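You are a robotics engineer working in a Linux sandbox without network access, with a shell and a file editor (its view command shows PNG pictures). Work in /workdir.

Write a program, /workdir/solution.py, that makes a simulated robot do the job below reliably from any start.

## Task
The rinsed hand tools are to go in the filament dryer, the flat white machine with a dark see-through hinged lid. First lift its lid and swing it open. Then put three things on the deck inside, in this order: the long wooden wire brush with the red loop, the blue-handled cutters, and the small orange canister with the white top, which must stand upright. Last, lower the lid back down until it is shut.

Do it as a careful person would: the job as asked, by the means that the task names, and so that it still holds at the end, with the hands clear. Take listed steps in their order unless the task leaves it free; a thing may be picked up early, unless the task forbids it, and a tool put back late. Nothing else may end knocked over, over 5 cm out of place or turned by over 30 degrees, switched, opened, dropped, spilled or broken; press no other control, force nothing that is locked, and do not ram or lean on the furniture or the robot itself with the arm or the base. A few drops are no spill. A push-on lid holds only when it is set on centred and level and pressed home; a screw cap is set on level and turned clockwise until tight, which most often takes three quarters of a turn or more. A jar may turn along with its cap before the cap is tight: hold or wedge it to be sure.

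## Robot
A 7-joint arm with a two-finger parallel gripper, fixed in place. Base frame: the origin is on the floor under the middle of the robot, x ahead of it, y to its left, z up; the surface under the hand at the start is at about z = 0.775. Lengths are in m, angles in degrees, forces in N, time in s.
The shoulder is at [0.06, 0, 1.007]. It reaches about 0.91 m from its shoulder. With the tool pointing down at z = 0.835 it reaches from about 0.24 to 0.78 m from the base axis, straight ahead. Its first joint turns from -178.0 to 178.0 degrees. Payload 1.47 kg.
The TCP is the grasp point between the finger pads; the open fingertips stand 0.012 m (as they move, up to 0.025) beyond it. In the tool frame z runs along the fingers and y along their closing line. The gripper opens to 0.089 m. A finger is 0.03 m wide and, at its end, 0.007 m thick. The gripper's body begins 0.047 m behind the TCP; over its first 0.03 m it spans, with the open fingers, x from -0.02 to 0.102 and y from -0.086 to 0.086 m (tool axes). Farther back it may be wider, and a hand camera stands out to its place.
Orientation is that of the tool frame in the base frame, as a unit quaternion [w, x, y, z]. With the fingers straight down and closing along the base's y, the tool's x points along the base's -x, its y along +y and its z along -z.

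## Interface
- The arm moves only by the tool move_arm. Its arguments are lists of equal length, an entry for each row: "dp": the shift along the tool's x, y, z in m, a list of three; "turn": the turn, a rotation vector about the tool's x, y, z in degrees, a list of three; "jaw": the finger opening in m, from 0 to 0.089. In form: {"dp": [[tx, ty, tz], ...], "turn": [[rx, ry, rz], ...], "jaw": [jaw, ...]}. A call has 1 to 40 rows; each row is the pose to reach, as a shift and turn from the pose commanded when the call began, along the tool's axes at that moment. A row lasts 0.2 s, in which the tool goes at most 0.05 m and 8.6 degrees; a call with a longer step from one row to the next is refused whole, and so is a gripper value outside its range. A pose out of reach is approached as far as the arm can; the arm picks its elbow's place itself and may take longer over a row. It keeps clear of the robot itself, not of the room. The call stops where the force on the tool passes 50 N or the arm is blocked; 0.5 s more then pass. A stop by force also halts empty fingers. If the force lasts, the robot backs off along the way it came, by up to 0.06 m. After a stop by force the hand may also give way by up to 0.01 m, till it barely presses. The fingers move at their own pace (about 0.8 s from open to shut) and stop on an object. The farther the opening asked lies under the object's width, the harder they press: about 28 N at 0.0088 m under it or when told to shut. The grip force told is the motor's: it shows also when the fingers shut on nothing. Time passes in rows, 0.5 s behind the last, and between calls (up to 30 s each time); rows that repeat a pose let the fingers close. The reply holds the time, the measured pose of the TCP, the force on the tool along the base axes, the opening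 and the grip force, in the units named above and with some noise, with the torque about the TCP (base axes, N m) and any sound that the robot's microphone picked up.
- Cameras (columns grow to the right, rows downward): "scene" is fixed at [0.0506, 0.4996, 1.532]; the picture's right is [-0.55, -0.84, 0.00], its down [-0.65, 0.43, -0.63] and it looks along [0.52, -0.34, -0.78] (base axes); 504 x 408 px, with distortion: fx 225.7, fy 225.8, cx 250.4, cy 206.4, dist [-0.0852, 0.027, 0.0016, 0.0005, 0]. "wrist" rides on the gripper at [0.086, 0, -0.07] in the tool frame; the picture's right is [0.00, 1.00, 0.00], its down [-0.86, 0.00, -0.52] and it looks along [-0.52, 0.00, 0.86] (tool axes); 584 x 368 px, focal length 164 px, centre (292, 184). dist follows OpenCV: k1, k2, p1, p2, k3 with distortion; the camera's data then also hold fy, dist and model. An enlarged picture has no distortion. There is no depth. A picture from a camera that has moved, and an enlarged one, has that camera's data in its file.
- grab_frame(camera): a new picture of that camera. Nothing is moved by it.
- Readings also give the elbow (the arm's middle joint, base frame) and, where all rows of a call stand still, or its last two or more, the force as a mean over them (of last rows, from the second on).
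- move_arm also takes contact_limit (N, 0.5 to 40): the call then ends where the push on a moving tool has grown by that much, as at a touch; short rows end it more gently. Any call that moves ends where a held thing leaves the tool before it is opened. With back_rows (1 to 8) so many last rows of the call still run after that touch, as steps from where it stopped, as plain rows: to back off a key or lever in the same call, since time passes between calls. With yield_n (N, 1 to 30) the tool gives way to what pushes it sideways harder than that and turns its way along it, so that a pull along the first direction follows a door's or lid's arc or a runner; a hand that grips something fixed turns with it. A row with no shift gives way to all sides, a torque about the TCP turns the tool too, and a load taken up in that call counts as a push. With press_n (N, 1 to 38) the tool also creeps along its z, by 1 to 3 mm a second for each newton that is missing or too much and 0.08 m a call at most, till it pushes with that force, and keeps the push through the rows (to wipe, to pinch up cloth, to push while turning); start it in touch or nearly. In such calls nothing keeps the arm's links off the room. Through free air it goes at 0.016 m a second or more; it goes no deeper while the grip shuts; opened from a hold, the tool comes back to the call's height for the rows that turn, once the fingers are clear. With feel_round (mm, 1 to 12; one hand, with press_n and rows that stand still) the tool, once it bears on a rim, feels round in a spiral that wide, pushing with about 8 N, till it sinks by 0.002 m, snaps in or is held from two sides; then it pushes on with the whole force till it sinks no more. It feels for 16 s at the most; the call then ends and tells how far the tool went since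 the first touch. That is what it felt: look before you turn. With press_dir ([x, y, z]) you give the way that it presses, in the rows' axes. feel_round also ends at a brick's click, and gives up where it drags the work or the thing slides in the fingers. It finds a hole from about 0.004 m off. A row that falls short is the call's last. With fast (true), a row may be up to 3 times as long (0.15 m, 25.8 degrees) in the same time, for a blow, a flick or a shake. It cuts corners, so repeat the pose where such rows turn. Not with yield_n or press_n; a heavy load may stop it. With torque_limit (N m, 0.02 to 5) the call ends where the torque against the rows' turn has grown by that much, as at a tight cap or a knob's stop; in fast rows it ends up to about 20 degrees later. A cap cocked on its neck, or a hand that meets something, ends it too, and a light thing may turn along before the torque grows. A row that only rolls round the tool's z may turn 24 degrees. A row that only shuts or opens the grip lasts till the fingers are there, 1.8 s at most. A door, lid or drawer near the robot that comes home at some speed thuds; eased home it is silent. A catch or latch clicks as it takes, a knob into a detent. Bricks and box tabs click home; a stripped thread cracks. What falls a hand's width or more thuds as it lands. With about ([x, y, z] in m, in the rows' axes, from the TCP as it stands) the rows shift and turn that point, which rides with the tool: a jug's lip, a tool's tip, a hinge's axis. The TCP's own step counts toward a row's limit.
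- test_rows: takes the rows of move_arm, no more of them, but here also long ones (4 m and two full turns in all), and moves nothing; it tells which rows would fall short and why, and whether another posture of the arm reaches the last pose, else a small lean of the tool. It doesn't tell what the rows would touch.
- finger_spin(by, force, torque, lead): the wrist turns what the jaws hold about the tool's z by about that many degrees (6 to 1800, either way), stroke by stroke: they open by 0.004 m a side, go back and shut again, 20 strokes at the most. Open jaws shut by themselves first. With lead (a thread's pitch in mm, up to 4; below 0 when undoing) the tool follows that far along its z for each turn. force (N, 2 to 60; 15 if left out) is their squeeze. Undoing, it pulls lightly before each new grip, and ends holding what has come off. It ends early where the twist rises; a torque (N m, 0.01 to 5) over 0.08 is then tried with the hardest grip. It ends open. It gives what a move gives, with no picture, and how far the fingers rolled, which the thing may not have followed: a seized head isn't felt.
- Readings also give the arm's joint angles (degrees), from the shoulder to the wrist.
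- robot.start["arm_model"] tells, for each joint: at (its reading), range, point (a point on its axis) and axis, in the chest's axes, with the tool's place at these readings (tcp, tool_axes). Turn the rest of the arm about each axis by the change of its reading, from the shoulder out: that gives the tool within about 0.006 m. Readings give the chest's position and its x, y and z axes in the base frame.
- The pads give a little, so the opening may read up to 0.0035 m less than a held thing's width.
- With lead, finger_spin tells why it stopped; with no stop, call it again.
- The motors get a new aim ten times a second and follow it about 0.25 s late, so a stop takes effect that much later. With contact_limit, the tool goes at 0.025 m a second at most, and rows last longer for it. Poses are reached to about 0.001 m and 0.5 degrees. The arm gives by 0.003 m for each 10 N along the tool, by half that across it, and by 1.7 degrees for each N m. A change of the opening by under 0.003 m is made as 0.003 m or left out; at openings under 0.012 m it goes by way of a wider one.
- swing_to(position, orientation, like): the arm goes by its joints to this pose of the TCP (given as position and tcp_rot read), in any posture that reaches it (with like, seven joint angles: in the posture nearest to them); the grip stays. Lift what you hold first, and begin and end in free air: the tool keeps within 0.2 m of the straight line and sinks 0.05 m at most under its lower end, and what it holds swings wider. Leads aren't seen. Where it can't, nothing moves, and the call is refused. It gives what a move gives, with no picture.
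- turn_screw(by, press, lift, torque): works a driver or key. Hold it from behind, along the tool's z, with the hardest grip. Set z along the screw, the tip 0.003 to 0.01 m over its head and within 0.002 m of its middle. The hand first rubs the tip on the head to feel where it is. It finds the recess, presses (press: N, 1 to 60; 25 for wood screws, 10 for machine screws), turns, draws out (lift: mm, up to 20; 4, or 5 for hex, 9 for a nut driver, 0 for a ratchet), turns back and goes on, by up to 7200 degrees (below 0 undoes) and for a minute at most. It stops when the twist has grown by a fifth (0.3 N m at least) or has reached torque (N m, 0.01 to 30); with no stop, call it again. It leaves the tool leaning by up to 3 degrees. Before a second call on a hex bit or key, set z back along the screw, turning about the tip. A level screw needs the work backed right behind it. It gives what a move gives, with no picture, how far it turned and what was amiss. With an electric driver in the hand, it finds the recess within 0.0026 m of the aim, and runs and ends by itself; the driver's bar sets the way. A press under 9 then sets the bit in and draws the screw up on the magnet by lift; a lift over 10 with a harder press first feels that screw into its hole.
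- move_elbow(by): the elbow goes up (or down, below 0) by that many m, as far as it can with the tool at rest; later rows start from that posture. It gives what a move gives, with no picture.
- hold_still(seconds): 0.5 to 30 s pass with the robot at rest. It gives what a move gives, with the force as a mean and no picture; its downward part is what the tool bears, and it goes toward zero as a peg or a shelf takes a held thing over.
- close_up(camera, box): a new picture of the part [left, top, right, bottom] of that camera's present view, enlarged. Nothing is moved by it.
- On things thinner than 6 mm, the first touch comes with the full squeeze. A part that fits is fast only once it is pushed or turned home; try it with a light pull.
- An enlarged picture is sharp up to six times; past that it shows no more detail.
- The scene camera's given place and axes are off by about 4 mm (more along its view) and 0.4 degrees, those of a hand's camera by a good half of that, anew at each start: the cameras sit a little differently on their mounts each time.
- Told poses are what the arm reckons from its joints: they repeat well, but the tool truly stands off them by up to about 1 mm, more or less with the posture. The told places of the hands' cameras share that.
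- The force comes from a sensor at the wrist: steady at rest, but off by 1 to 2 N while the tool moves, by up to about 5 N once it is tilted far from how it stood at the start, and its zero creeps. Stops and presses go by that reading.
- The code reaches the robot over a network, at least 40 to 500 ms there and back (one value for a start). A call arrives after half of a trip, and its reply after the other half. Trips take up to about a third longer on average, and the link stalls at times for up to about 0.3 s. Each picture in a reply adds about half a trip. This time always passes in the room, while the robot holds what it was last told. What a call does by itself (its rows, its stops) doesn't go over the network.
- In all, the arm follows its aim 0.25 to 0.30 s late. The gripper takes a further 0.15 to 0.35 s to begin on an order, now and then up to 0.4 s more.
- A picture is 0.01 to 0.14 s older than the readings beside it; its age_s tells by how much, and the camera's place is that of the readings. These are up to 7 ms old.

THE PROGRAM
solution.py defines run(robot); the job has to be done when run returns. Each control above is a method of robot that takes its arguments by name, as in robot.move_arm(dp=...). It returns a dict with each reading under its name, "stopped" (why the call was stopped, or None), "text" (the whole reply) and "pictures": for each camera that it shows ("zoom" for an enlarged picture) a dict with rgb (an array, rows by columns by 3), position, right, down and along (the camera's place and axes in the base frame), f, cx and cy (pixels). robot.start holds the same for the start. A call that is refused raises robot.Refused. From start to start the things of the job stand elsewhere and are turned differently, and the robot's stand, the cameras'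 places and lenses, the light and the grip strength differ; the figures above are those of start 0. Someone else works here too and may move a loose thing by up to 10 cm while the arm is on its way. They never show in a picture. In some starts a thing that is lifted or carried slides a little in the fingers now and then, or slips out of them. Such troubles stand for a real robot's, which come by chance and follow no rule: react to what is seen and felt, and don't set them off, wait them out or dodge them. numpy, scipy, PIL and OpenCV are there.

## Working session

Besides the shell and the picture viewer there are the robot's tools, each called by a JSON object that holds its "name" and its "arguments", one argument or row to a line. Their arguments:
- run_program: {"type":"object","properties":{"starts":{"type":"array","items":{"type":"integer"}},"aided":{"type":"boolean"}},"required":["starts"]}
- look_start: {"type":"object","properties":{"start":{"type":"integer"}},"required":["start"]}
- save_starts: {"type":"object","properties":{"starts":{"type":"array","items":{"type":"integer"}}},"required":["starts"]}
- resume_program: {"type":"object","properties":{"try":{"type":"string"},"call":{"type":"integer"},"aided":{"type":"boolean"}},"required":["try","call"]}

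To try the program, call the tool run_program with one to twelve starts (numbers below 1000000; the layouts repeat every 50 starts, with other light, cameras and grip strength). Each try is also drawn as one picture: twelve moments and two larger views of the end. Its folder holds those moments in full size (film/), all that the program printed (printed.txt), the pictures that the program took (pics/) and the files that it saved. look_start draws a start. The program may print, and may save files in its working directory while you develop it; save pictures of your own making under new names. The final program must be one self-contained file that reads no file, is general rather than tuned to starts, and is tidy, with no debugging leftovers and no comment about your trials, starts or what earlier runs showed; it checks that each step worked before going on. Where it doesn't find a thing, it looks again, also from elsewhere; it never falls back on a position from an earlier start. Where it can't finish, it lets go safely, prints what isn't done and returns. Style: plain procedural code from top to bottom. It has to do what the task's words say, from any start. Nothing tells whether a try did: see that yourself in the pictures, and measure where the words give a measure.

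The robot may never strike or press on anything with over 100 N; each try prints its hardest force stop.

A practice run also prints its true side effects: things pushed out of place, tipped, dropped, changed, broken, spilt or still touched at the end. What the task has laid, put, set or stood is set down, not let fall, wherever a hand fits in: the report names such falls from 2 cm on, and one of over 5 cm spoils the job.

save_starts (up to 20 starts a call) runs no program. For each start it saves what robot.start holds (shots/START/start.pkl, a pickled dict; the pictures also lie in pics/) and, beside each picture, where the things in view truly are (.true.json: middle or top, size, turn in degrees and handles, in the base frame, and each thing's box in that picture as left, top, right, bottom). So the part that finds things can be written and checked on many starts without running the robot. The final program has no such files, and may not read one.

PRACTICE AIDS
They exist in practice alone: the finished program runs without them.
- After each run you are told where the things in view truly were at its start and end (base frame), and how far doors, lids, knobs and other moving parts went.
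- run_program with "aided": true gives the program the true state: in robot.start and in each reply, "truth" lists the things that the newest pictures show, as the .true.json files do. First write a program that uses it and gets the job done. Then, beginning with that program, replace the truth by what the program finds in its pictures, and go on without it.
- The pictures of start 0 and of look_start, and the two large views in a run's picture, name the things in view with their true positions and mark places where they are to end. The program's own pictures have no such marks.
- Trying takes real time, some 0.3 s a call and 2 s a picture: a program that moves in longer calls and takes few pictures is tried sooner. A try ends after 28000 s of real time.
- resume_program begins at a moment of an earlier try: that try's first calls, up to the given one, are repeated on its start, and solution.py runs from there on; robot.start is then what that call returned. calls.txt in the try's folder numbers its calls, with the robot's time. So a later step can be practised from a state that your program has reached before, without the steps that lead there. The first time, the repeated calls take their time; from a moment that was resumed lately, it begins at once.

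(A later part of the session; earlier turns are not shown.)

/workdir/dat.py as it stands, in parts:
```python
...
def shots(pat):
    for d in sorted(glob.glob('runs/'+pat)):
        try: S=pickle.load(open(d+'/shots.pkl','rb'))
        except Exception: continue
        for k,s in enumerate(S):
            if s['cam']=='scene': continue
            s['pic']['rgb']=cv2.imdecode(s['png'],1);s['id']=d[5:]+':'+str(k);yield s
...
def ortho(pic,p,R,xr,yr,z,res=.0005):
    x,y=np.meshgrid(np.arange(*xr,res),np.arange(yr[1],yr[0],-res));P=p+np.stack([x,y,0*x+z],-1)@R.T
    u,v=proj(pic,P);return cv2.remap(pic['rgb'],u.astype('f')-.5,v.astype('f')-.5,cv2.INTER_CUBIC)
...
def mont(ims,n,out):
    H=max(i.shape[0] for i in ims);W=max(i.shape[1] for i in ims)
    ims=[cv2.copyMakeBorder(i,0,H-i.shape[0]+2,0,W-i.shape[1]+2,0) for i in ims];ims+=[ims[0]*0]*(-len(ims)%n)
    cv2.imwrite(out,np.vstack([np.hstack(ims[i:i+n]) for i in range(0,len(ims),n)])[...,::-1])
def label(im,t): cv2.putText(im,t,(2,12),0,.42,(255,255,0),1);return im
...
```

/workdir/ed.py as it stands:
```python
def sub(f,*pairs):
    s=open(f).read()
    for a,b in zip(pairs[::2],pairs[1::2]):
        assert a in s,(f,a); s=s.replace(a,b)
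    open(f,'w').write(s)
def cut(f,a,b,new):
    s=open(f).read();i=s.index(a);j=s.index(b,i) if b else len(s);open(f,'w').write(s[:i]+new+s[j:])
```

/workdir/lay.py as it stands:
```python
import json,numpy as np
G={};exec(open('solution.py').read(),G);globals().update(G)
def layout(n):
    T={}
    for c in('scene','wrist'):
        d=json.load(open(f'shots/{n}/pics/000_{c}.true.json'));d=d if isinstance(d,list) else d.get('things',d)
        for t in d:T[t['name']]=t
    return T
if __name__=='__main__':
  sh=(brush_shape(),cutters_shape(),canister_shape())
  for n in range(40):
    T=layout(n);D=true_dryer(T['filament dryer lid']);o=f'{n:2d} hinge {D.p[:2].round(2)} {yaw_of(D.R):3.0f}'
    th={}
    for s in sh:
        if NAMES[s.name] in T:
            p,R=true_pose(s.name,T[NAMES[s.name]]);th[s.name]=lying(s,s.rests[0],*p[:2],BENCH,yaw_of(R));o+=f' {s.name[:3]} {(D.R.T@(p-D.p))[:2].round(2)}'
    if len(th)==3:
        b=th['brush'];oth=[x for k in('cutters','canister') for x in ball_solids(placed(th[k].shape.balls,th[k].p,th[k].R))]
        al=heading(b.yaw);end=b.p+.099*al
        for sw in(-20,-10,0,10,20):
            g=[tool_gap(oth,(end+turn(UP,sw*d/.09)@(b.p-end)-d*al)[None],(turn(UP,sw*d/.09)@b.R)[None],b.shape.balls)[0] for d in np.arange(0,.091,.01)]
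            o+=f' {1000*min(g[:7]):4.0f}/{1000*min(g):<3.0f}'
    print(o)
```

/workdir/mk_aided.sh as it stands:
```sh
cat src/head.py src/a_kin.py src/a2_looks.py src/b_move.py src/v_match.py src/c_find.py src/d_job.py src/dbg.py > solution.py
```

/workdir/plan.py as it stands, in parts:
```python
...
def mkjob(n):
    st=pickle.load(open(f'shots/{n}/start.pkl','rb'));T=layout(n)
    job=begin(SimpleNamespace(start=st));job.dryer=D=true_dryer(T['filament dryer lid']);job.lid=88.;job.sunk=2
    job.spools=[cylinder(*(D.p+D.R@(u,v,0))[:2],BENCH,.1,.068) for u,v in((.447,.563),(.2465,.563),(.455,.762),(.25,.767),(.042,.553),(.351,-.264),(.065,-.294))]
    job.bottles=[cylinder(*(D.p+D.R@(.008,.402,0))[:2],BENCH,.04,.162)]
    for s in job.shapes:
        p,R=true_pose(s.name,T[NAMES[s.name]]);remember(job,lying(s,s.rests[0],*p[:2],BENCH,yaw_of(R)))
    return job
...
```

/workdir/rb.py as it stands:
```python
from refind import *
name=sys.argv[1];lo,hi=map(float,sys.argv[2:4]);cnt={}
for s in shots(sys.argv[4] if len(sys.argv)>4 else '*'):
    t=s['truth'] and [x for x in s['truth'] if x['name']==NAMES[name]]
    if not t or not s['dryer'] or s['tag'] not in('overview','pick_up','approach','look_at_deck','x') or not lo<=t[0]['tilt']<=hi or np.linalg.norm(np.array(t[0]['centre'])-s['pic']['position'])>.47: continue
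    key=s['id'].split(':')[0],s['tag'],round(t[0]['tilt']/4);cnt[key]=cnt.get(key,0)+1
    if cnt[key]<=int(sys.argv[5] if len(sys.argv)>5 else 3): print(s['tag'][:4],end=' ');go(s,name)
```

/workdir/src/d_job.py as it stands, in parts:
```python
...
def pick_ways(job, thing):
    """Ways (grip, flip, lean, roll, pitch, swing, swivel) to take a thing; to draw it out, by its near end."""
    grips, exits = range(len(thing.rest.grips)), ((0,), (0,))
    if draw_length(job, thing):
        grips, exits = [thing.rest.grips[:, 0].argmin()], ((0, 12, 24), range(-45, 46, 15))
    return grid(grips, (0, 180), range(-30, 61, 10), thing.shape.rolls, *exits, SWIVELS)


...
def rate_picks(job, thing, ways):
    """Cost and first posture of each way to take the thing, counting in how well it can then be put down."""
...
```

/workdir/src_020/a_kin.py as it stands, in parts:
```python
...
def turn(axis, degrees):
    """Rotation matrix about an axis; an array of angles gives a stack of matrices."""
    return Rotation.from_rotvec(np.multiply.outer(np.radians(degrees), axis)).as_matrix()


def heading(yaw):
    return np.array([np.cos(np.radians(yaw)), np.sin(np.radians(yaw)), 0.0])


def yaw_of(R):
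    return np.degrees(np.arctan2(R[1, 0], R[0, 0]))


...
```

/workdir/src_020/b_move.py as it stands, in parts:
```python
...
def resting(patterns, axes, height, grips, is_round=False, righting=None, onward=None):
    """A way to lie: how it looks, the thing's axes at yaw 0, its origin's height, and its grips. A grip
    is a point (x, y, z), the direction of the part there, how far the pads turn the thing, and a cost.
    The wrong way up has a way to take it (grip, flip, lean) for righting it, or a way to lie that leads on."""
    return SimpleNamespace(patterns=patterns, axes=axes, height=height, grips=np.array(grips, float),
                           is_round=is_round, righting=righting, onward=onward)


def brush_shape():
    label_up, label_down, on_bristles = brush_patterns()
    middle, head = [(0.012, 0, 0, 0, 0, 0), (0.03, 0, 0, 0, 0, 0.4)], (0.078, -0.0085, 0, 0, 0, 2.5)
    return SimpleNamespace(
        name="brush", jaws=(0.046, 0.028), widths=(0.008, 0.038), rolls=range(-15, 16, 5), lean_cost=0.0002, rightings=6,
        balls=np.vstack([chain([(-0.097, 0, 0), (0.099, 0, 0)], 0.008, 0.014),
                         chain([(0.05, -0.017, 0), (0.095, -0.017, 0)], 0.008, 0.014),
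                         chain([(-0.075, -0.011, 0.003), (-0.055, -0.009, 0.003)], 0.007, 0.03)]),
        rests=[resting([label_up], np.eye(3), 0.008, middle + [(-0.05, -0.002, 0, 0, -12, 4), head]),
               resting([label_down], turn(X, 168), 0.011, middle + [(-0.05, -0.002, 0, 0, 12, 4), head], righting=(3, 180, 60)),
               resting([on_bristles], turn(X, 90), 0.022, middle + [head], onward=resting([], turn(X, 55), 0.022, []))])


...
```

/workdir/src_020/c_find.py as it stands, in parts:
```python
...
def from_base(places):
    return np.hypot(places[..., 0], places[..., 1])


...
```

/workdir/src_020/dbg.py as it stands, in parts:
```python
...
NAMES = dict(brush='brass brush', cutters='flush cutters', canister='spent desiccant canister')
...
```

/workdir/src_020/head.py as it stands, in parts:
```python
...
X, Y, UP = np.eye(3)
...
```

```bash
cd /workdir; sh lg.sh 022; grep -A60 "^pick brush" runs/022_start82/log.txt | head -50 | grep -v -E "obstacle" | cut -c1-210; echo; grep -B3 -A3 -E "passed|50 N" runs/022_start105/log.txt | cut -c1-250; grep -n -i -E "stop|force" runs/022_start105/calls.txt | head -20 | cut -c1-200
```

```text
== runs/022_start105 Done: the three things are in the dryer and its lid is shut.
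| H | bru 2,180,-10,5,0,0,-40 c4.4 w25 drawn21 low1 | bru 0,0,20,0,0,0,-40 c0.6 w16 stunt brush 25 | bru 0,180,-20,-15,0,0,0 c5.0 FAILED#83 z0.8317 force | bru 0,0,30,15,0,0,-80 c5.1 | bru 2,180,-10,-15,0,0,-20 c6.9 w0 FAILED#101 z0.8144 drag 112 [-0.0318  0.0318  0.    ] 220.7 #109 touched [-0.0003 -0.      0.0 223.8 #110 dragged | p [0.401, 0.4133, 0 | bru 2,180,-10,-15,0,0,-20 c7.0 w04 FAILED#120 z0.8182 force | bru 0,180,40,-10,0,0,0 c1.1 w16 low-2 off0 wall34 | cut 3,0,-10,0,0,0,0 c1.8 w12 low-3 off1 wall19 | can 0,0,50,0,0,0,-20 c1.6 w44 low0 off0 wall51 | H lid1.0 lid0.5
== runs/022_start119 Done: the three things are in the dryer and its lid is shut.
| H | bru 2,0,10,0,0,0,-20 c4.1 w26 drawn24 low0 | bru 0,0,20,0,0,0,0 c0.4 w16 stunt brush 25 | bru 3,180,-30,-15,0,0,0 c7.2 | bru 0,180,-20,-15,0,0,0 c5.6 | bru 2,180,-10,-15,0,0,0 c7.1 w25 NOTCARRIED#108 z0.9027 | bru 0,180,-20,0,0,0,0 c0.3 w16 low1 off1 wall32 | cut 3,0,-30,0,0,0,0 c1.8 w11 low0 off4 wall26 | can 2,180,-20,0,0,0,-60 c0.9 w44 low-3 off0 wall44 | H lid1.0 lid0.2
== runs/022_start128 Done: the three things are in the dryer and its lid is shut.
| H | bru 2,180,0,0,0,0,0 c4.0 w25 drawn23 low0 | bru 0,180,20,0,0,0,0 c0.3 w16 stunt brush 3 | bru 0,180,20,15,0,0,-20 c5.4 no way to pick inf no way to pick inf drag 141 [0.    0.045 0.   ] 229.8 #98 touched [-0.0005 -0.0002  0.01 232.9 #99 dragged | p [0.4491, -0.3469,  | bru 0,180,20,5,0,0,-20 c0.5 w12 low-1 UNSEEN | bru 0,180,30,0,0,0,0 c0.2 w12 low0 UNSEEN | bru 0,180,30,0,0,0,0 c0.2 w13 low0 off0 wall25 | cut 0,180,40,0,0,0,0 c1.6 w11 low0 off2 wall22 | can 3,180,40,0,0,0,0 c1.1 w44 low-2 off0 wall46 | bru 0,180,40,-15,0,0,0 c2.3 | bru 1,180,30,0,0,0,0 c1.3 w12 low0 off1 wall22 | cut 3,180,40,0,0,0,0 c1.7 w11 low0 off4 wall27 | can 8,180,50,0,0,0,-80 c4.2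 w44 low1 off1 wall34 | H lid1.0 lid-0.2
== runs/022_start82 Not done (the brush could not be brought to the deck): brush
| H | bru 2,0,10,-15,12,-45,-20 c7.0 w0 FAILED#52 z0.8145 | bru 2,0,30,-10,24,-30,-40 c8.6 | bru 2,0,30,-10,24,-30,-40 c10.2 | bru 2,180,-10,15,24,-30,-40 c9.0 | bru 2,180,-10,15,12,15,-80 c11.3 w0 FAILED#72 z0.8144 no way to pick inf | bru 2,0,30,-15,24,0,-80 c12.4 no way to pick inf | bru 2,0,30,-15,24,0,-80 c14.6 no way to pick inf | bru 2,0,30,-15,24,0,-80 c15.7 no way to pick inf | bru 2,0,30,-15,24,0,-80 c17.3 no way to pick inf | bru 2,0,30,-15,24,0,-80 c19.0 no way to pick inf | bru 2,0,10,-15,24,0,-60 c11.3 no way to pick inf | bru 2,0,30,-15,24,0,-80 c19.9 no way to pick inf | bru 2,0,10,-15,24,0,-60 c12.8 no way to pick inf | bru 2,180,-10,15,24,0,-60 c12.9 no way to pick inf
pick brush [  2.   0.  10. -15.  12. -45. -20.] [ 81.9409  52.1124 -20.      61.1278  23.0355  52.2193 -76.4285] 0.046 6.973100214826448
shot 10 approach #48
   brush 0.87 rest 0 at [ 0.34    0.4862 -0.044 ] yaw 133 | true [ 0.3405  0.4826 -0.044 ] tilt 5 ERR 4mm -2deg
 108.8 #51 down [0. 0. 0.] | p [0.2974, 0.7114, 0.8084] F [-0.1, 0.0, 0.1] w 0.0461 q [80, 56, -15, 66, 20, 42, -74] lid 89.5 [0.371, 0.174, 0.833] 
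 110.7 #52 gripped | p [0.2981, 0.7127, 0.8145] F [-0.2, -0.4, 5.7] w 0.0 q [80, 55, -15, 66, 20, 42, -74] lid 89.5 [0.371, 0.174, 0.833] 
 110.7 #52 pick failed | p [0.2981, 0.7127, 0.8145] F [-0.2, -0.4, 5.7] w 0.0 q [80, 55, -15, 66, 20, 42, -74] lid 89.5 [0.371, 0.174, 0.833] 
shot 11 overview #57
   brush 0.82 rest 0 at [ 0.3497  0.4876 -0.044 ] yaw 140 | true [ 0.3483  0.4841 -0.044 ] tilt 4 ERR 4mm -2deg
   cutters 0.94 rest 0 at [ 0.2735  0.2556 -0.047 ] yaw -61 | true [ 0.2686  0.2505 -0.047 ] tilt 0 ERR 7mm 1deg
   canister 0.98 rest 0 at [ 0.3406  0.334  -0.026 ] yaw 0 | true [ 0.3395  0.3285 -0.026 ] tilt 0 ERR 6mm 0deg
   swing off [-2. -1.  4. -0. -4. -1.  1.] at [  80.   63.  -40.   51.   68.   70. -103.]
pick brush [  2.   0.  30. -10.  24. -30. -40.] [  80.4575   62.5983  -40.       50.5141   68.1208   70.0827 -102.5897] 0.028 8.63959677841407
shot 12 approach #61
   brush 0.88 rest 0 at [ 0.346   0.4916 -0.044 ] yaw 142 | true [ 0.3483  0.4841 -0.044 ] tilt 4 ERR 8mm -0deg
   swing off [-2. -1.  5. -1. -4. -1.  1.] at [  80.   63.  -40.   49.   68.   71. -103.]
pick brush [  2.   0.  30. -10.  24. -30. -40.] [  80.2709   63.0898  -40.       49.4076   68.1948   70.9743 -103.1531] 0.028 10.186854725193626
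shot 13 approach #63
   brush 0.87 rest 0 at [ 0.3459  0.4912 -0.044 ] yaw 141 | true [ 0.3483  0.4841 -0.044 ] tilt 4 ERR 7mm -1deg
pick brush [  2. 180. -10.  15.  24. -30. -40.] [ 88.5218  60.9161 -40.      52.2439  44.9372  61.0579  90.9306] 0.028 8.980470241403763
shot 14 approach #65
   brush 0.90 rest 0 at [ 0.3503  0.4865 -0.044 ] yaw 139 | true [ 0.3483  0.4841 -0.044 ] tilt 4 ERR 3mm -3deg
   swing off [-1. -2.  5. -0. -5. -2.  1.] at [ 97.  76. -80.  50.  84.  77.  87.]
pick brush [  2. 180. -10.  15.  12.  15. -80.] [ 97.3795  76.2729 -80.      50.3683  83.6467  76.6266  86.5805] 0.028 11.334085558402041
shot 15 approach #68
   brush 0.88 rest 0 at [ 0.3496  0.4866 -0.044 ] yaw 139 | true [ 0.3483  0.4841 -0.044 ] tilt 4 ERR 3mm -3deg
 163.9 #71 down [0. 0. 0.] | p [0.3081, 0.7222, 0.8073] F [0.2, 0.3, 2.1] w 0.0276 q [98, 78, -70, 54, 80, 67, 84] lid 89.5 [0.371, 0.174, 0.833] 
 165.5 #72 gripped | p [0.3097, 0.7229, 0.8144] F [0.1, -0.9, 10.6] w 0.0 q [98, 78, -71, 55, 80, 67, 84] lid 89.5 [0.371, 0.174, 0.833] 
 165.5 #72 pick failed | p [0.3097, 0.7229, 0.8144] F [0.1, -0.9, 10.6] w 0.0 q [98, 78, -71, 55, 80, 67, 84] lid 89.5 [0.371, 0.174, 0.833] 
shot 16 overview #79
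   brush 0.83 rest 0 at [ 0.3553  0.4894 -0.044 ] yaw 147 | true [ 0.3541  0.4865 -0.044 ] tilt 3 ERR 3mm -0deg
   cutters 0.94 rest 0 at [ 0.2744  0.2541 -0.047 ] yaw -61 | true [ 0.2686  0.2505 -0.047 ] tilt 0 ERR 7mm 1deg
   canister 0.96 rest 0 at [ 0.3415  0.3327 -0.026 ] yaw 0 | true [ 0.3395  0.3285 -0.026 ] tilt 0 ERR 5mm 0deg
no way to pick inf
shot 17 overview #81
   brush 0.75 rest 0 at [ 0.3576  0.4897 -0.044 ] yaw 147 | true [ 0.3541  0.4865 -0.044 ] tilt 3 ERR 5mm -0deg
   cutters none | true [ 0.2686  0.2505 -0.047 ] tilt 0
   canister 0.72 rest 0 at [ 0.3436  0.3333 -0.026 ] yaw 0 | true [ 0.3395  0.3285 -0.026 ] tilt 0 ERR 6mm 0deg
   swing off [-1. -2.  6. -1. -6. -2. -0.] at [  86.   79.  -80.   45.  108.   86. -110.]
pick brush [  2.   0.  30. -15.  24.   0. -80.] [  85.632    78.5754  -80.       44.7575  107.7361   86.0041 -109.8538] 0.028 12.38114863029769
shot 18 approach #86
   brush 0.86 rest 0 at [ 0.3504  0.4937 -0.044 ] yaw 147 | true [ 0.3541  0.4865 -0.044 ] tilt 3 ERR 8mm 0deg
no way to pick inf
shot 19 overview #91

shot 16 approach #116
   brush 0.92 rest 0 at [ 0.198   0.1487 -0.044 ] yaw -123 | true [ 0.1987  0.1466 -0.046 ] tilt 0 ERR 2mm 1deg
 244.1 #119 down [0. 0. 0.] | p [0.4615, 0.4343, 0.8084] F [1.1, -0.1, 0.3] w 0.046 q [67, 42, -19, 86, -4, 63, -2] lid 88.6 [0.407, 0.138, 0.833] 
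 245.8 #120 gripped | p [0.4651, 0.4344, 0.8182] F [0.7, 0.7, 0.4] w 0.0048 q [67, 41, -19, 85, -4, 64, -2] lid 88.6 [0.407, 0.138, 0.833] stopped in row 1: the force on the tool passed its limit at 50 N (the 
 245.8 #120 pick failed | p [0.4651, 0.4344, 0.8182] F [0.7, 0.7, 0.4] w 0.0048 q [67, 41, -19, 85, -4, 64, -2] lid 88.6 [0.407, 0.138, 0.833] stopped in row 1: the force on the tool passed its limit at 50 N (the 
shot 17 overview #125
   brush 0.89 rest 0 at [ 0.2075  0.1802 -0.044 ] yaw -160 | true [ 0.2077  0.178  -0.046 ] tilt 0 ERR 2mm -0deg
   cutters 0.95 rest 0 at [ 0.174   0.3315 -0.047 ] yaw 50 | true [ 0.1747  0.3286 -0.047 ] tilt 0 ERR 3mm 0deg
```

```bash
cd /workdir && cat plan.py; for d in runs/01[5-9]* runs/02*; do sh lg.sh ${d#runs/} 2>/dev/null | tail -1 | tr '|' '\n' | grep -E "^ (bru|cut) .* w[0-9]" | awk '{print $1,$2,$4,$5}'; done | python3 -c "
import sys,collections
C=collections.defaultdict(list)
for l in sys.stdin:
    a=l.split();w=a[1].split(',')
    if a[2][0]!='w':continue
    C[a[0],w[0] if a[0]=='bru' else '',abs(int(w[3]))].append(a[2][1:]+('@'+w[2] if abs(int(w[3]))>=10 else ''))
for k in sorted(C):print(k,collections.Counter(C[k]).most_common())"
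```

```text
"""offline: plan of the draw for each saved layout"""
from lay import *
import pickle,sys,time
def mkjob(n):
    st=pickle.load(open(f'shots/{n}/start.pkl','rb'));T=layout(n)
    job=begin(SimpleNamespace(start=st));job.dryer=D=true_dryer(T['filament dryer lid']);job.lid=88.;job.sunk=2
    job.spools=[cylinder(*(D.p+D.R@(u,v,0))[:2],BENCH,.1,.068) for u,v in((.447,.563),(.2465,.563),(.455,.762),(.25,.767),(.042,.553),(.351,-.264),(.065,-.294))]
    job.bottles=[cylinder(*(D.p+D.R@(.008,.402,0))[:2],BENCH,.04,.162)]
    for s in job.shapes:
        p,R=true_pose(s.name,T[NAMES[s.name]]);remember(job,lying(s,s.rests[0],*p[:2],BENCH,yaw_of(R)))
    return job
def best(job,thing):
    ways=pick_ways(job,thing)
    cost,first=rate_picks(job,thing,ways);k=cost.argmin();return ways[:,k],cost[k]
if __name__=='__main__':
  for n in map(int,sys.argv[1:]):
    job=mkjob(n);b=job.seen['brush'];t=time.time();w,c=best(job,b);t=time.time()-t;L=draw_length(job,b);al=heading(b.yaw);end=b.p+.099*al
    p=end+turn(UP,w[5])@(b.p-end)-L*al;b2=lying(b.shape,b.rest,*p[:2],BENCH,b.yaw+w[5]);remember(job,b2);w2,c2=best(job,b2)
    print(n,f'{t:.0f}s L{L:.3f}',w.astype(int),f'{c:.1f} then L{draw_length(job,b2):.3f}',w2.astype(int),f'{c2:.1f}',flush=True)
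('bru', '0', 0) [('16', 67), ('0', 2), ('12', 1), ('13', 1)]
('bru', '0', 5) [('16', 13), ('3', 1), ('0', 1), ('12', 1)]
('bru', '0', 10) [('16@30', 5), ('14@30', 1), ('16@40', 1)]
('bru', '0', 15) [('16@30', 1), ('17@10', 1)]
('bru', '1', 0) [('25', 3), ('26', 3), ('27', 1), ('16', 1), ('12', 1)]
('bru', '1', 5) [('26', 2), ('25', 1), ('27', 1)]
('bru', '1', 10) [('14@30', 1)]
('bru', '2', 0) [('25', 13), ('26', 8), ('24', 3), ('23', 2), ('27', 1)]
('bru', '2', 5) [('26', 11), ('25', 10), ('27', 2), ('22', 1), ('23', 1), ('24', 1)]
('bru', '2', 10) [('14@40', 3), ('14@30', 2), ('14@20', 1), ('13@40', 1)]
('bru', '2', 15) [('0@-10', 3), ('0@10', 3), ('13@30', 1), ('14@20', 1), ('14@30', 1), ('18@40', 1), ('04@-10', 1), ('25@-10', 1)]
('bru', '3', 0) [('30', 2), ('3', 1)]
('bru', '3', 5) [('29', 4)]
('cut', '', 0) [('12', 41), ('11', 28), ('0', 2)]
('cut', '', 5) [('12', 9), ('11', 2), ('0', 1), ('15', 1)]
```

```bash
cd /workdir && sh mk_aided.sh && cat > p2.py <<'E'
from plan import *
for n in map(int,sys.argv[1:]):
    job=mkjob(n);b=job.seen['brush'];D=job.dryer;o=f'{n:2d} r{from_base(b.p-.05*heading(b.yaw)):.2f} yaw{yaw_of(D.R):3.0f} '+' '.join(str((D.R.T@(job.seen[k].p-D.p))[:2].round(2)) for k in('cutters','canister'))
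    for alone in (0,1):
        if alone: job.seen={'brush':b}
        ways=pick_ways(job,b);cost,first=rate_picks(job,b,ways)
        for m in (15,10,5):
            c=np.where(np.abs(ways[3])<=m,cost,np.inf);k=c.argmin()
            if m==15 or abs(last[3])>m: o+=f' {"A" if alone else ""}{m}:'+','.join(str(int(x)) for x in ways[1:,k])+f' c{c[k]:.1f}'
            last=ways[:,k]
        o+=' |'
        if cost.min()<4.6:break
    print(o,flush=True)
E
(OMP_NUM_THREADS=1 python3 p2.py $(seq 0 19) > /tmp/a.txt &  OMP_NUM_THREADS=1 python3 p2.py $(seq 20 39) > /tmp/b.txt; wait); cat /tmp/a.txt /tmp/b.txt
```

```text
 0 r0.82 yaw 45 [0.25 0.29] [0.42 0.26] 15:0,40,-10,0,0,-80 c5.8 5:0,-30,-15,0,-45,-80 cinf | A15:0,40,-10,0,0,-80 c5.6 A5:0,-30,-15,0,-45,-80 cinf |
 1 r0.80 yaw 45 [0.07 0.24] [0.26 0.21] 15:0,30,-5,0,0,-80 c5.1 | A15:0,30,-5,0,0,-80 c5.1 |
 2 r0.80 yaw 45 [0.05 0.28] [0.2  0.25] 15:0,30,-5,0,0,-80 c5.1 | A15:0,30,-5,0,0,-80 c5.1 |
 3 r0.81 yaw 45 [0.19 0.21] [0.34 0.28] 15:0,30,-10,0,-30,-40 c5.8 5:0,-30,-15,0,-45,-80 cinf | A15:0,30,-10,0,0,-60 c5.0 A5:0,50,-5,0,-15,-80 c6.1 |
 4 r0.71 yaw  0 [0.45 0.21] [0.23 0.4 ] 15:0,10,0,0,0,0 c4.0 |
 5 r0.76 yaw 45 [0.17 0.33] [0.37 0.19] 15:0,10,-5,0,0,-40 c4.3 |
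 6 r0.78 yaw 45 [0.39 0.19] [0.24 0.36] 15:0,20,-5,0,0,-60 c4.6 |
 7 r0.75 yaw  0 [0.2  0.24] [0.44 0.2 ] 15:0,10,0,0,0,-40 c4.1 |
 8 r0.80 yaw 45 [0.12 0.24] [0.25 0.3 ] 15:0,40,-5,12,0,-80 c5.5 | A15:0,30,-5,0,0,-80 c5.1 |
 9 r0.78 yaw 45 [0.23 0.32] [0.48 0.22] 15:0,40,0,12,0,-80 c5.3 | A15:0,20,-5,0,0,-60 c4.5 |
10 r0.65 yaw  0 [0.2 0.3] [0.49 0.29] 15:0,10,0,0,0,0 c4.0 |
11 r0.78 yaw 45 [0.18 0.32] [0.32 0.2 ] 15:0,20,-5,0,0,-60 c4.5 |
12 r0.63 yaw  0 [0.02 0.26] [0.51 0.34] 15:0,10,0,0,0,0 c4.0 |
13 r0.71 yaw  0 [0.1  0.24] [0.48 0.32] 15:0,10,0,0,0,0 c4.0 |
14 r0.82 yaw 45 [0.17 0.35] [0.35 0.3 ] 15:0,-30,-15,0,-45,-80 cinf 10:0,-30,-15,0,-45,-80 cinf 5:0,-30,-15,0,-45,-80 cinf | A15:0,40,-10,0,0,-80 c5.6 A5:0,-30,-15,0,-45,-80 cinf |
15 r0.76 yaw 45 [-0.02  0.27] [0.2  0.34] 15:0,10,-5,0,0,-40 c4.3 |
16 r0.73 yaw  0 [0.27 0.28] [0.51 0.22] 15:0,10,0,0,15,-40 c4.3 |
17 r0.78 yaw 45 [0.3  0.26] [0.15 0.36] 15:0,30,-10,0,-30,-40 c6.1 5:0,30,-5,0,-30,-40 c6.6 | A15:0,20,-5,0,0,-60 c4.5 |
18 r0.76 yaw 45 [0.09 0.26] [0.28 0.33] 15:0,10,-10,12,15,-60 c5.3 5:0,10,-5,12,15,-80 c5.8 | A15:0,10,-5,0,0,-40 c4.3 |
19 r0.73 yaw  0 [0.06 0.29] [0.46 0.2 ] 15:0,10,0,0,0,-20 c4.1 |
20 r0.73 yaw  0 [0.13 0.3 ] [0.27 0.36] 15:0,10,0,0,15,-40 c4.3 |
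21 r0.76 yaw 45 [0.25 0.23] [0.48 0.26] 15:0,10,-5,0,0,-40 c4.3 |
22 r0.75 yaw  0 [0.31 0.28] [0.5  0.21] 15:0,10,0,0,15,-60 c4.6 | A15:0,10,0,0,0,-40 c4.1 |
23 r0.73 yaw  0 [0.38 0.24] [0.51 0.33] 15:0,10,0,0,-30,-20 c4.3 |
24 r0.65 yaw  0 [0.13 0.26] [0.51 0.22] 15:0,10,0,0,0,0 c4.0 |
25 r0.65 yaw  0 [0.28 0.32] [0.52 0.25] 15:180,0,0,0,30,0 c4.4 |
26 r0.80 yaw 45 [0.22 0.31] [0.35 0.2 ] 15:0,30,-5,0,0,-80 c5.1 | A15:0,30,-5,0,0,-80 c5.1 |
27 r0.81 yaw 45 [0.17 0.23] [0.42 0.34] 15:0,30,-10,0,0,-60 c5.1 5:0,50,-5,0,-15,-80 c6.9 | A15:0,30,-10,0,0,-60 c5.0 A5:0,50,-5,0,-15,-80 c6.1 |
28 r0.63 yaw  0 [0.43 0.29] [0.17 0.33] 15:0,10,0,0,0,0 c4.0 |
29 r0.78 yaw 45 [0.21 0.31] [0.46 0.32] 15:0,20,-5,0,0,-60 c5.0 | A15:0,20,-5,0,0,-60 c4.5 |
30 r0.84 yaw-45 [0.34 0.32] [0.18 0.27] 15:0,10,-15,0,-45,-40 c6.2 10:0,30,-10,0,-45,-60 c6.3 5:0,-30,-15,0,-45,-80 cinf | A15:0,30,-10,0,0,-60 c5.1 A5:0,50,-5,0,-15,-80 c7.2 |
31 r0.81 yaw 45 [0.18 0.31] [0.25 0.37] 15:0,10,-15,12,0,-40 c6.1 10:0,20,-10,12,0,-60 c6.2 5:0,-30,-15,0,-45,-80 cinf | A15:0,30,-10,0,0,-60 c5.0 A5:0,50,-5,0,-15,-80 c6.1 |
32 r0.78 yaw 45 [0.27 0.25] [0.34 0.33] 15:0,10,-15,12,-45,-20 c7.1 10:0,20,-10,12,-45,-20 c7.8 5:0,30,-5,0,-45,-40 c8.0 | A15:0,20,-5,0,0,-60 c4.5 |
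33 r0.65 yaw  0 [0.47 0.28] [0.17 0.35] 15:0,10,0,0,0,0 c4.0 |
34 r0.76 yaw 45 [0.43 0.2 ] [0.21 0.33] 15:0,10,-5,0,0,-40 c4.3 |
35 r0.80 yaw 45 [0.18 0.25] [0.3  0.26] 15:0,10,-15,0,15,-80 c6.7 10:0,20,-10,0,0,-60 c8.6 5:0,-30,-15,0,-45,-80 cinf | A15:0,30,-5,0,0,-80 c5.1 |
36 r0.82 yaw 45 [0.43 0.19] [0.22 0.22] 15:0,40,-10,0,0,-80 c5.6 5:0,-30,-15,0,-45,-80 cinf | A15:0,40,-10,0,0,-80 c5.6 A5:0,-30,-15,0,-45,-80 cinf |
37 r0.65 yaw  0 [0.14 0.3 ] [0.46 0.34] 15:0,10,0,0,0,0 c4.0 |
38 r0.76 yaw 45 [0.42 0.26] [0.17 0.35] 15:0,10,-5,0,-15,-40 c4.5 |
39 r0.76 yaw 45 [0.19 0.28] [0.47 0.33] 15:0,10,-5,0,0,-40 c4.3 |
```

```bash
cd /workdir && grep -A200 "^drag" runs/022_start128/log.txt | grep -E "brush|gripped|lowered|drag|touch|lid -?[0-9]+\.[0-9] give" | cut -c1-170 | head -50; python3 - <<'E'
from refind import *
S=list(shots('022_start128'));ims=[]
for k,s in enumerate(S):
    t=s['truth'] and [x for x in s['truth'] if x['name']==NAMES['brush']]
    if t and k>10 and s['tag'] in('overview','approach','look_at_deck') and np.linalg.norm(np.array(t[0]['centre'])-s['pic']['position'])<.45:
        t=t[0];ims.append(label(ortho(s['pic'],np.array(t['centre']),turn(UP,t['yaw']+90),(-.13,.13),(-.05,.05),0,.0007),f"{k} {s['tag']} tilt {t['tilt']}"))
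mont(ims[:15],3,'v/b128.png')
E
```

```text
drag 141 [0.    0.045 0.   ]
 229.8 #98 touched [-0.0005 -0.0002  0.0115] | p [0.4477, -0.3909, 0.8187] F [0.3, 0.4, 0.1] w 0.0048 q [-25, 24, -19, 116, 0, 35, 137] lid 88.7 [0.286, -0.539, 0.833] st
 232.9 #99 dragged | p [0.4491, -0.3469, 0.8182] F [0.3, -0.9, 3.5] w 0.0051 q [-19, 19, -21, 123, -2, 33, 143] lid 88.7 [0.286, -0.539, 0.833] 
   brush none | true [ 0.1538  0.1929 -0.042 ] tilt 64
   brush 0.61 rest 0 at [ 0.1509  0.1908 -0.044 ] yaw -7 | true [ 0.1538  0.1929 -0.042 ] tilt 64 ERR 4mm -8deg
   brush none | true [ 0.1538  0.1929 -0.042 ] tilt 64
   brush 0.76 rest 0 at [ 0.1507  0.1901 -0.044 ] yaw -4 | true [ 0.1538  0.1929 -0.042 ] tilt 64 ERR 4mm -5deg
pick brush [  0. 180.  20.   5.   0.   0. -20.] [-19.0414  28.7421 -20.      93.9014  -5.8318  73.0358 149.215 ] 0.046 0.5188308477960512
   brush 0.72 rest 0 at [ 0.1496  0.191  -0.044 ] yaw -6 | true [ 0.1538  0.1929 -0.042 ] tilt 64 ERR 5mm -7deg
 274.7 #117 gripped | p [0.4564, -0.3498, 0.8061] F [0.6, 0.1, -0.1] w 0.0128 q [-19, 35, -21, 97, -3, 64, 151] lid 88.7 [0.286, -0.539, 0.833] 
 292.1 #128 lowered -0.0012 | p [0.4307, -0.5268, 0.8598] F [0.5, 0.7, -0.2] w 0.0131 q [-22, 46, -38, 82, 8, 58, 81] lid 88.2 [0.286, -0.539, 0.833] stopped in row 16: t
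   brush none | true [0.1333 0.0053 0.013 ] tilt 63
   placed brush None
   brush 0.61 rest 0 at [0.1312 0.0023 0.011 ] yaw 43 | true [0.1333 0.0053 0.013 ] tilt 63 ERR 4mm -8deg
   brush none | true [0.1333 0.0053 0.013 ] tilt 63
   brush 0.72 rest 0 at [0.1307 0.0047 0.011 ] yaw 43 | true [0.1333 0.0053 0.013 ] tilt 63 ERR 3mm -8deg
pick brush [  0. 180.  30.   0.   0.   0.   0.] [-44.3366  36.0856   0.      75.884  -31.58    72.4983 103.7894] 0.046 0.19299835242292493
   brush 0.65 rest 0 at [0.1318 0.0019 0.011 ] yaw 43 | true [0.1333 0.0053 0.013 ] tilt 63 ERR 4mm -8deg
 330.1 #147 gripped | p [0.4339, -0.5228, 0.8592] F [0.7, 0.2, 0.7] w 0.0128 q [-44, 41, -1, 80, -33, 64, 108] lid 88.0 [0.286, -0.539, 0.832] 
 345.1 #158 lowered 0.0002 | p [0.4319, -0.5241, 0.8591] F [0.8, 0.2, -0.1] w 0.0131 q [-44, 40, -2, 82, -33, 62, 106] lid 87.9 [0.286, -0.539, 0.832] stopped in row 16: 
   brush none | true [0.1315 0.0042 0.012 ] tilt 63
   placed brush None
   brush 0.62 rest 0 at [ 0.1333 -0.0016  0.011 ] yaw 39 | true [0.1315 0.0042 0.012 ] tilt 63 ERR 6mm -12deg
   brush none | true [0.1315 0.0042 0.012 ] tilt 63
   brush 0.71 rest 0 at [0.1298 0.003  0.011 ] yaw 42 | true [0.1315 0.0042 0.012 ] tilt 63 ERR 2mm -9deg
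pick brush [  0. 180.  30.   0.   0.   0.   0.] [-44.4782  36.4359   0.      75.2987 -31.4978  72.8681 103.95  ] 0.046 0.24604244591890045
   brush 0.67 rest 0 at [0.1312 0.0013 0.011 ] yaw 43 | true [0.1315 0.0042 0.012 ] tilt 63 ERR 3mm -8deg
 380.8 #176 gripped | p [0.4335, -0.5228, 0.8588] F [0.9, 0.4, -0.1] w 0.0131 q [-44, 41, -1, 80, -33, 65, 108] lid 87.6 [0.285, -0.539, 0.832] 
 395.8 #187 lowered 0.0000 | p [0.4315, -0.524, 0.8589] F [0.7, 0.4, -0.1] w 0.0131 q [-44, 40, -2, 82, -33, 63, 106] lid 87.5 [0.285, -0.539, 0.832] stopped in row 16: t
   brush 0.61 rest 0 at [0.1302 0.     0.011 ] yaw 41 | true [0.1305 0.0035 0.012 ] tilt 63 ERR 4mm -9deg
   placed brush (([ 0.0002, -0.0003,  0.    ]), 'wall', ([0.0258]))
 418.7 #199 gripped | p [0.6922, -0.2513, 0.8038] F [0.6, 0.7, 1.5] w 0.0112 q [-9, 59, 0, 61, -42, 72, 115] lid 87.4 [0.285, -0.539, 0.832] 
   brush none | true [0.1305 0.0035 0.012 ] tilt 63
 437.4 #210 lowered 0.0004 | p [0.3954, -0.4577, 0.8585] F [0.9, -0.8, -2.2] w 0.0112 q [-43, 59, -2, 48, -20, 106, 146] lid 83.4 [0.285, -0.539, 0.83] stopped in row 16:
   brush 0.61 rest 0 at [ 0.1302 -0.0019  0.011 ] yaw 39 | true [0.1292 0.0024 0.012 ] tilt 64 ERR 4mm -11deg
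 462.0 #223 gripped | p [0.4555, -0.2161, 0.8044] F [1.1, -0.2, -0.8] w 0.044 q [-13, 29, -2, 109, -30, 72, 147] lid 83.4 [0.285, -0.539, 0.83] 
   brush none | true [0.1292 0.0024 0.012 ] tilt 64
 481.8 #234 lowered -0.0024 | p [0.4445, -0.5897, 0.8566] F [1.1, 0.5, -0.3] w 0.044 q [-23, 58, -40, 68, -9, 56, 88] lid 82.5 [0.285, -0.539, 0.83] stopped in row 17: th
   brush none | true [0.1285 0.0044 0.011 ] tilt 64
   brush 0.61 rest 0 at [0.1282 0.0006 0.011 ] yaw 40 | true [0.1285 0.0044 0.011 ] tilt 64 ERR 4mm -9deg
   brush none | true [0.1285 0.0044 0.011 ] tilt 64
   brush 0.75 rest 0 at [0.1263 0.0045 0.011 ] yaw 43 | true [0.1285 0.0044 0.011 ] tilt 64 ERR 2mm -6deg
pick brush [  0. 180.  40. -15.   0.   0.   0.] [-39.4633  55.4419   0.      44.9847 -38.1042  98.2556  92.9308] 0.046 2.345996350193671
   brush 0.52 rest 0 at [ 0.1303 -0.0003  0.011 ] yaw 39 | true [0.1285 0.0044 0.011 ] tilt 64 ERR 5mm -10deg
pick brush [  1. 180.  30.   0.   0.   0.   0.] [-42.862   40.1646   0.      68.9002 -30.4616  77.5374 106.6312] 0.046 1.252947522155024
   brush 0.63 rest 0 at [0.128  0.0014 0.011 ] yaw 41 | true [0.1285 0.0044 0.011 ] tilt 64 ERR 3mm -8deg
 528.3 #255 gripped | p [0.4455, -0.5127, 0.8596] F [0.7, -0.5, 0.5] w 0.0128 q [-43, 42, -1, 78, -32, 67, 110] lid 82.2 [0.285, -0.539, 0.83] 
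```

View /workdir/v/b128.png

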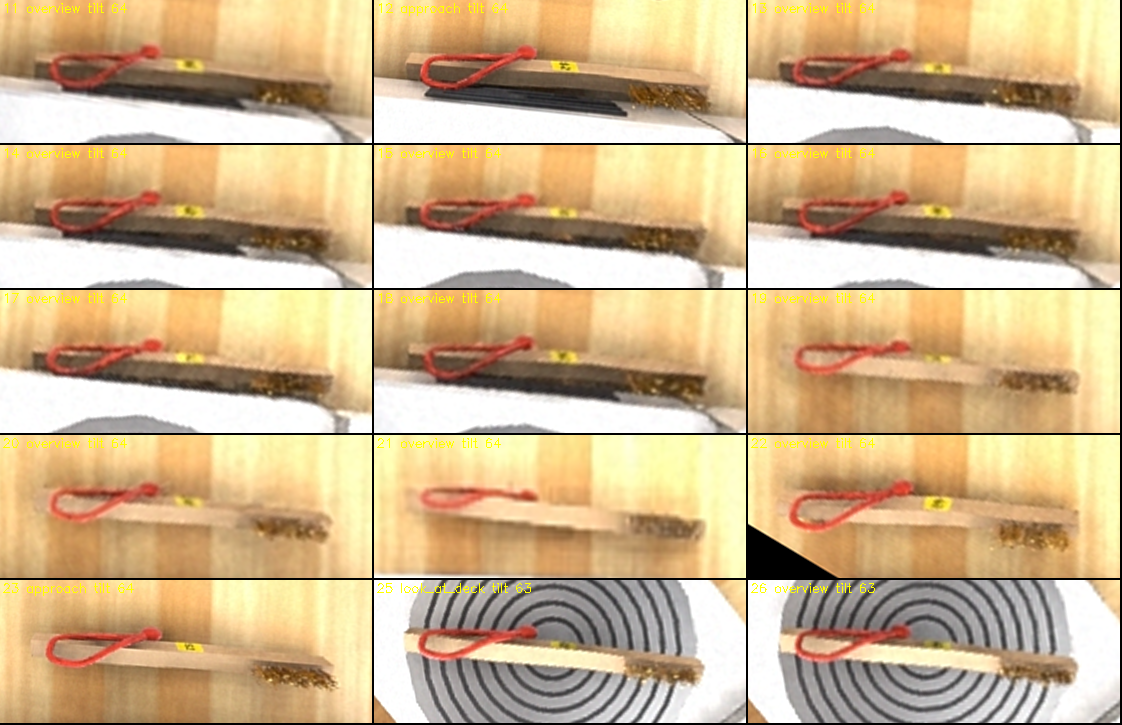

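```bash
cd /workdir && python3 - <<'E'
from ed import *
sub('src/a2_looks.py','''onward=resting([], turn(X, 55), 0.022, []))])''','''onward=resting([], turn(X, 55), 0.022, [])),
               resting([label_up], turn(X, -64), 0.01, middle, onward=resting([], turn(X, -24), 0.012, []))])''',
'rolls=range(-15, 16, 5)','rolls=range(-10, 11, 5)')
E
sh mk_aided.sh; python3 rb.py brush 60 70 '02[02]*' 4 | cut -c1-200 | sed 's/at \[.*true//'; python3 rb.py brush 0 10 '021*' 1 | cut -c1-200 | sed 's/at \[.*true.*tilt//' | head -30
```

```text
over 119:16  0.60 rest 0  [ 0.2406  0.1481 -0.042 ] tilt 64 ERR 3mm -6deg || 0:0.60 1:0.34 2:0.44 2L:0.13 0.6s
over 119:17  0.62 rest 0  [ 0.2406  0.1481 -0.042 ] tilt 64 ERR 3mm -5deg || 0:0.62 1:0.43 2:0.47 0.7s
over 119:18  0.75 rest 0  [ 0.2406  0.1481 -0.042 ] tilt 64 ERR 2mm -2deg || 0:0.75 1:0.40 2:0.37 0.7s
appr 119:19  0.61 rest 0  [ 0.2406  0.1481 -0.042 ] tilt 64 ERR 3mm -5deg || 0:0.61 0L:0.47 1:0.45 2:0.52 0.6s
over 119:20  0.57 rest 0  [ 0.2406  0.1481 -0.042 ] tilt 64 ERR 10mm -10deg || 0:0.57 1:0.44 2:0.55 0.7s
appr 119:24  0.76 rest 0  [ 0.2406  0.1481 -0.042 ] tilt 64 ERR 3mm -5deg || 0:0.76 1:0.41 1L:0.30 2:0.49 2L:0.38 0.7s
appr 119:27  0.56 rest 2  [ 0.2406  0.1481 -0.042 ] tilt 64 ERR 35mm 9deg || 0:0.55 1:0.35 2:0.56 0.6s
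appr 119:32  0.57 rest 0  [ 0.2406  0.1481 -0.042 ] tilt 64 ERR 13mm -6deg || 0:0.57 1:0.44 2:0.53 2L:0.28 0.6s
over 128:10  0.66 rest 0  [ 0.1526  0.1468 -0.042 ] tilt 64 ERR 3mm -6deg || 0:0.66 1:0.30 2:0.49 0.6s
over 128:11  0.77 rest 0  [ 0.1526  0.1468 -0.042 ] tilt 64 ERR 3mm -6deg || 0:0.77 1:0.36 2:0.47 2L:0.30 0.7s
appr 128:12  0.82 rest 0  [ 0.1526  0.1468 -0.042 ] tilt 64 ERR 2mm -5deg || 0:0.82 0L:0.41 1:0.36 2:0.45 0.6s
over 128:13  0.66 rest 0  [ 0.1526  0.1468 -0.042 ] tilt 64 ERR 4mm -6deg || 0:0.66 0L:0.50 1:0.37 2:0.51 2L:0.39 0.7s
over 128:14  0.74 rest 0  [ 0.1526  0.1468 -0.042 ] tilt 64 ERR 3mm -6deg || 0:0.74 1:0.35 2:0.46 2L:0.22 0.7s
appr 128:23  0.72 rest 0  [ 0.1538  0.1929 -0.042 ] tilt 64 ERR 5mm -7deg || 0:0.72 1:0.50 2:0.52 0.7s
look 128:25  0.59 rest 0  [0.1323 0.0053 0.013 ] tilt 63 ERR 4mm -9deg || 0:0.59 1:0.42 2:0.52 0.7s
appr 128:29  0.65 rest 0  [0.1333 0.0053 0.013 ] tilt 63 ERR 4mm -8deg || 0:0.65 1:0.51 2:0.58 0.8s
look 128:31  0.60 rest 0  [0.1313 0.0043 0.012 ] tilt 63 ERR 4mm -10deg || 0:0.60 1:0.51 2:0.52 0.7s
appr 128:35  0.67 rest 0  [0.1315 0.0042 0.012 ] tilt 63 ERR 3mm -8deg || 0:0.67 1:0.49 2:0.54 0.7s
look 128:37  0.61 rest 0  [0.1305 0.0032 0.012 ] tilt 63 ERR 4mm -9deg || 0:0.61 1:0.50 2:0.51 0.8s
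look 128:40  0.61 rest 0  [0.1295 0.0035 0.012 ] tilt 64 ERR 4mm -11deg || 0:0.61 1:0.51 2:0.52 0.7s
over 20:3  0.93 rest 0  5 ERR 3mm -3deg || 0:0.93 0L:0.76 1:0.49 1L:0.42 2:0.60 0.6s
appr 20:6  0.88 rest 0  5 ERR 3mm 0deg || 0:0.88 0L:0.60 1:0.44 1L:0.36 2:0.50 2L:0.17 0.6s
over 20:7  0.96 rest 0  2 ERR 2mm 0deg || 0:0.96 1:0.43 1L:0.37 2:0.50 0.5s
appr 20:8  0.95 rest 0  2 ERR 2mm 0deg || 0:0.95 1:0.53 2:0.66 0.5s
look 20:12  0.96 rest 0  1 ERR 4mm -1deg || 0:0.96 1:0.39 2:0.42 0.8s
over 21:3  0.92 rest 0  5 ERR 7mm -4deg || 0:0.92 0L:0.71 1:0.51 2:0.61 0.6s
appr 21:9  0.98 rest 0  5 ERR 5mm -2deg || 0:0.98 0L:0.64 1:0.33 1L:0.26 2:0.46 0.6s
over 21:10  0.87 rest 0  0 ERR 5mm -1deg || 0:0.87 1:0.45 1L:0.32 2:0.53 0.5s
appr 21:11  0.92 rest 0  0 ERR 2mm 0deg || 0:0.92 1:0.55 1L:0.32 2:0.42 0.5s
look 21:13  0.92 rest 0  1 ERR 4mm -0deg || 0:0.92 1:0.39 2:0.44 0.7s
over 22:3  0.83 rest 0  5 ERR 3mm -4deg || 0:0.83 0L:0.68 1:0.45 2:0.59 0.6s
appr 22:9  0.91 rest 0  5 ERR 3mm -2deg || 0:0.91 0L:0.62 1:0.48 1L:0.24 2:0.63 0.6s
over 22:10  0.87 rest 0  2 ERR 1mm -1deg || 0:0.87 1:0.40 1L:0.33 2:0.44 0.6s
appr 22:11  0.97 rest 0  2 ERR 3mm -1deg || 0:0.97 1:0.51 2:0.54 0.5s
look 22:15  0.91 rest 0  1 ERR 3mm -1deg || 0:0.91 1:0.43 2:0.43 0.7s
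over 50:3  0.94 rest 0  5 ERR 2mm -3deg || 0:0.94 0L:0.79 1:0.51 1L:0.40 2:0.60 0.6s
appr 50:6  0.96 rest 0  5 ERR 0mm -1deg || 0:0.96 0L:0.65 1L:0.51 2:0.49 2L:0.35 0.6s
over 50:7  0.95 rest 0  0 ERR 1mm -1deg || 0:0.95 1:0.45 1L:0.32 2:0.51 0.6s
appr 50:8  0.92 rest 0  0 ERR 0mm -1deg || 0:0.92 1:0.65 2:0.47 2L:0.18 0.6s
look 50:10  0.94 rest 0  1 ERR 1mm -1deg || 0:0.94 1:0.43 2:0.40 0.7s
over 73:3  0.85 rest 0  5 ERR 3mm -3deg || 0:0.85 0L:0.69 1:0.38 1L:0.39 2:0.58 0.6s
appr 73:6  0.89 rest 0  5 ERR 2mm -0deg || 0:0.89 0L:0.66 1:0.47 1L:0.33 2:0.60 0.6s
over 73:7  0.92 rest 0  0 ERR 1mm 0deg || 0:0.92 1:0.50 1L:0.47 2:0.42 0.5s
appr 73:8  0.94 rest 0  0 ERR 1mm -0deg || 0:0.94 1:0.54 2:0.43 0.6s
look 73:10  0.96 rest 0  1 ERR 2mm 0deg || 0:0.96 1:0.40 2:0.41 0.7s
over 74:3  0.90 rest 0  5 ERR 3mm -4deg || 0:0.90 0L:0.56 1:0.40 1L:0.32 2:0.51 0.6s
appr 74:9  0.83 rest 0  5 ERR 1mm 0deg || 0:0.83 0L:0.69 1:0.44 1L:0.35 2:0.44 2L:0.32 0.6s
over 74:10  0.89 rest 0  0 ERR 1mm -1deg || 0:0.89 1:0.46 2:0.47 0.5s
appr 74:11  0.95 rest 0  0 ERR 3mm -1deg || 0:0.95 1:0.51 2:0.57 0.5s
look 74:15  0.93 rest 0  1 ERR 1mm -0deg || 0:0.93 1:0.43 2:0.44 0.8sTraceback (most recent call last):
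  File "<stdin>", line 2, in <module>
  File "/workdir/ed.py", line 4, in sub
    assert a in s,(f,a); s=s.replace(a,b)
           ^^^^^^
AssertionError: ('src/a2_looks.py', 'onward=resting([], turn(X, 55), 0.022, []))])')
```

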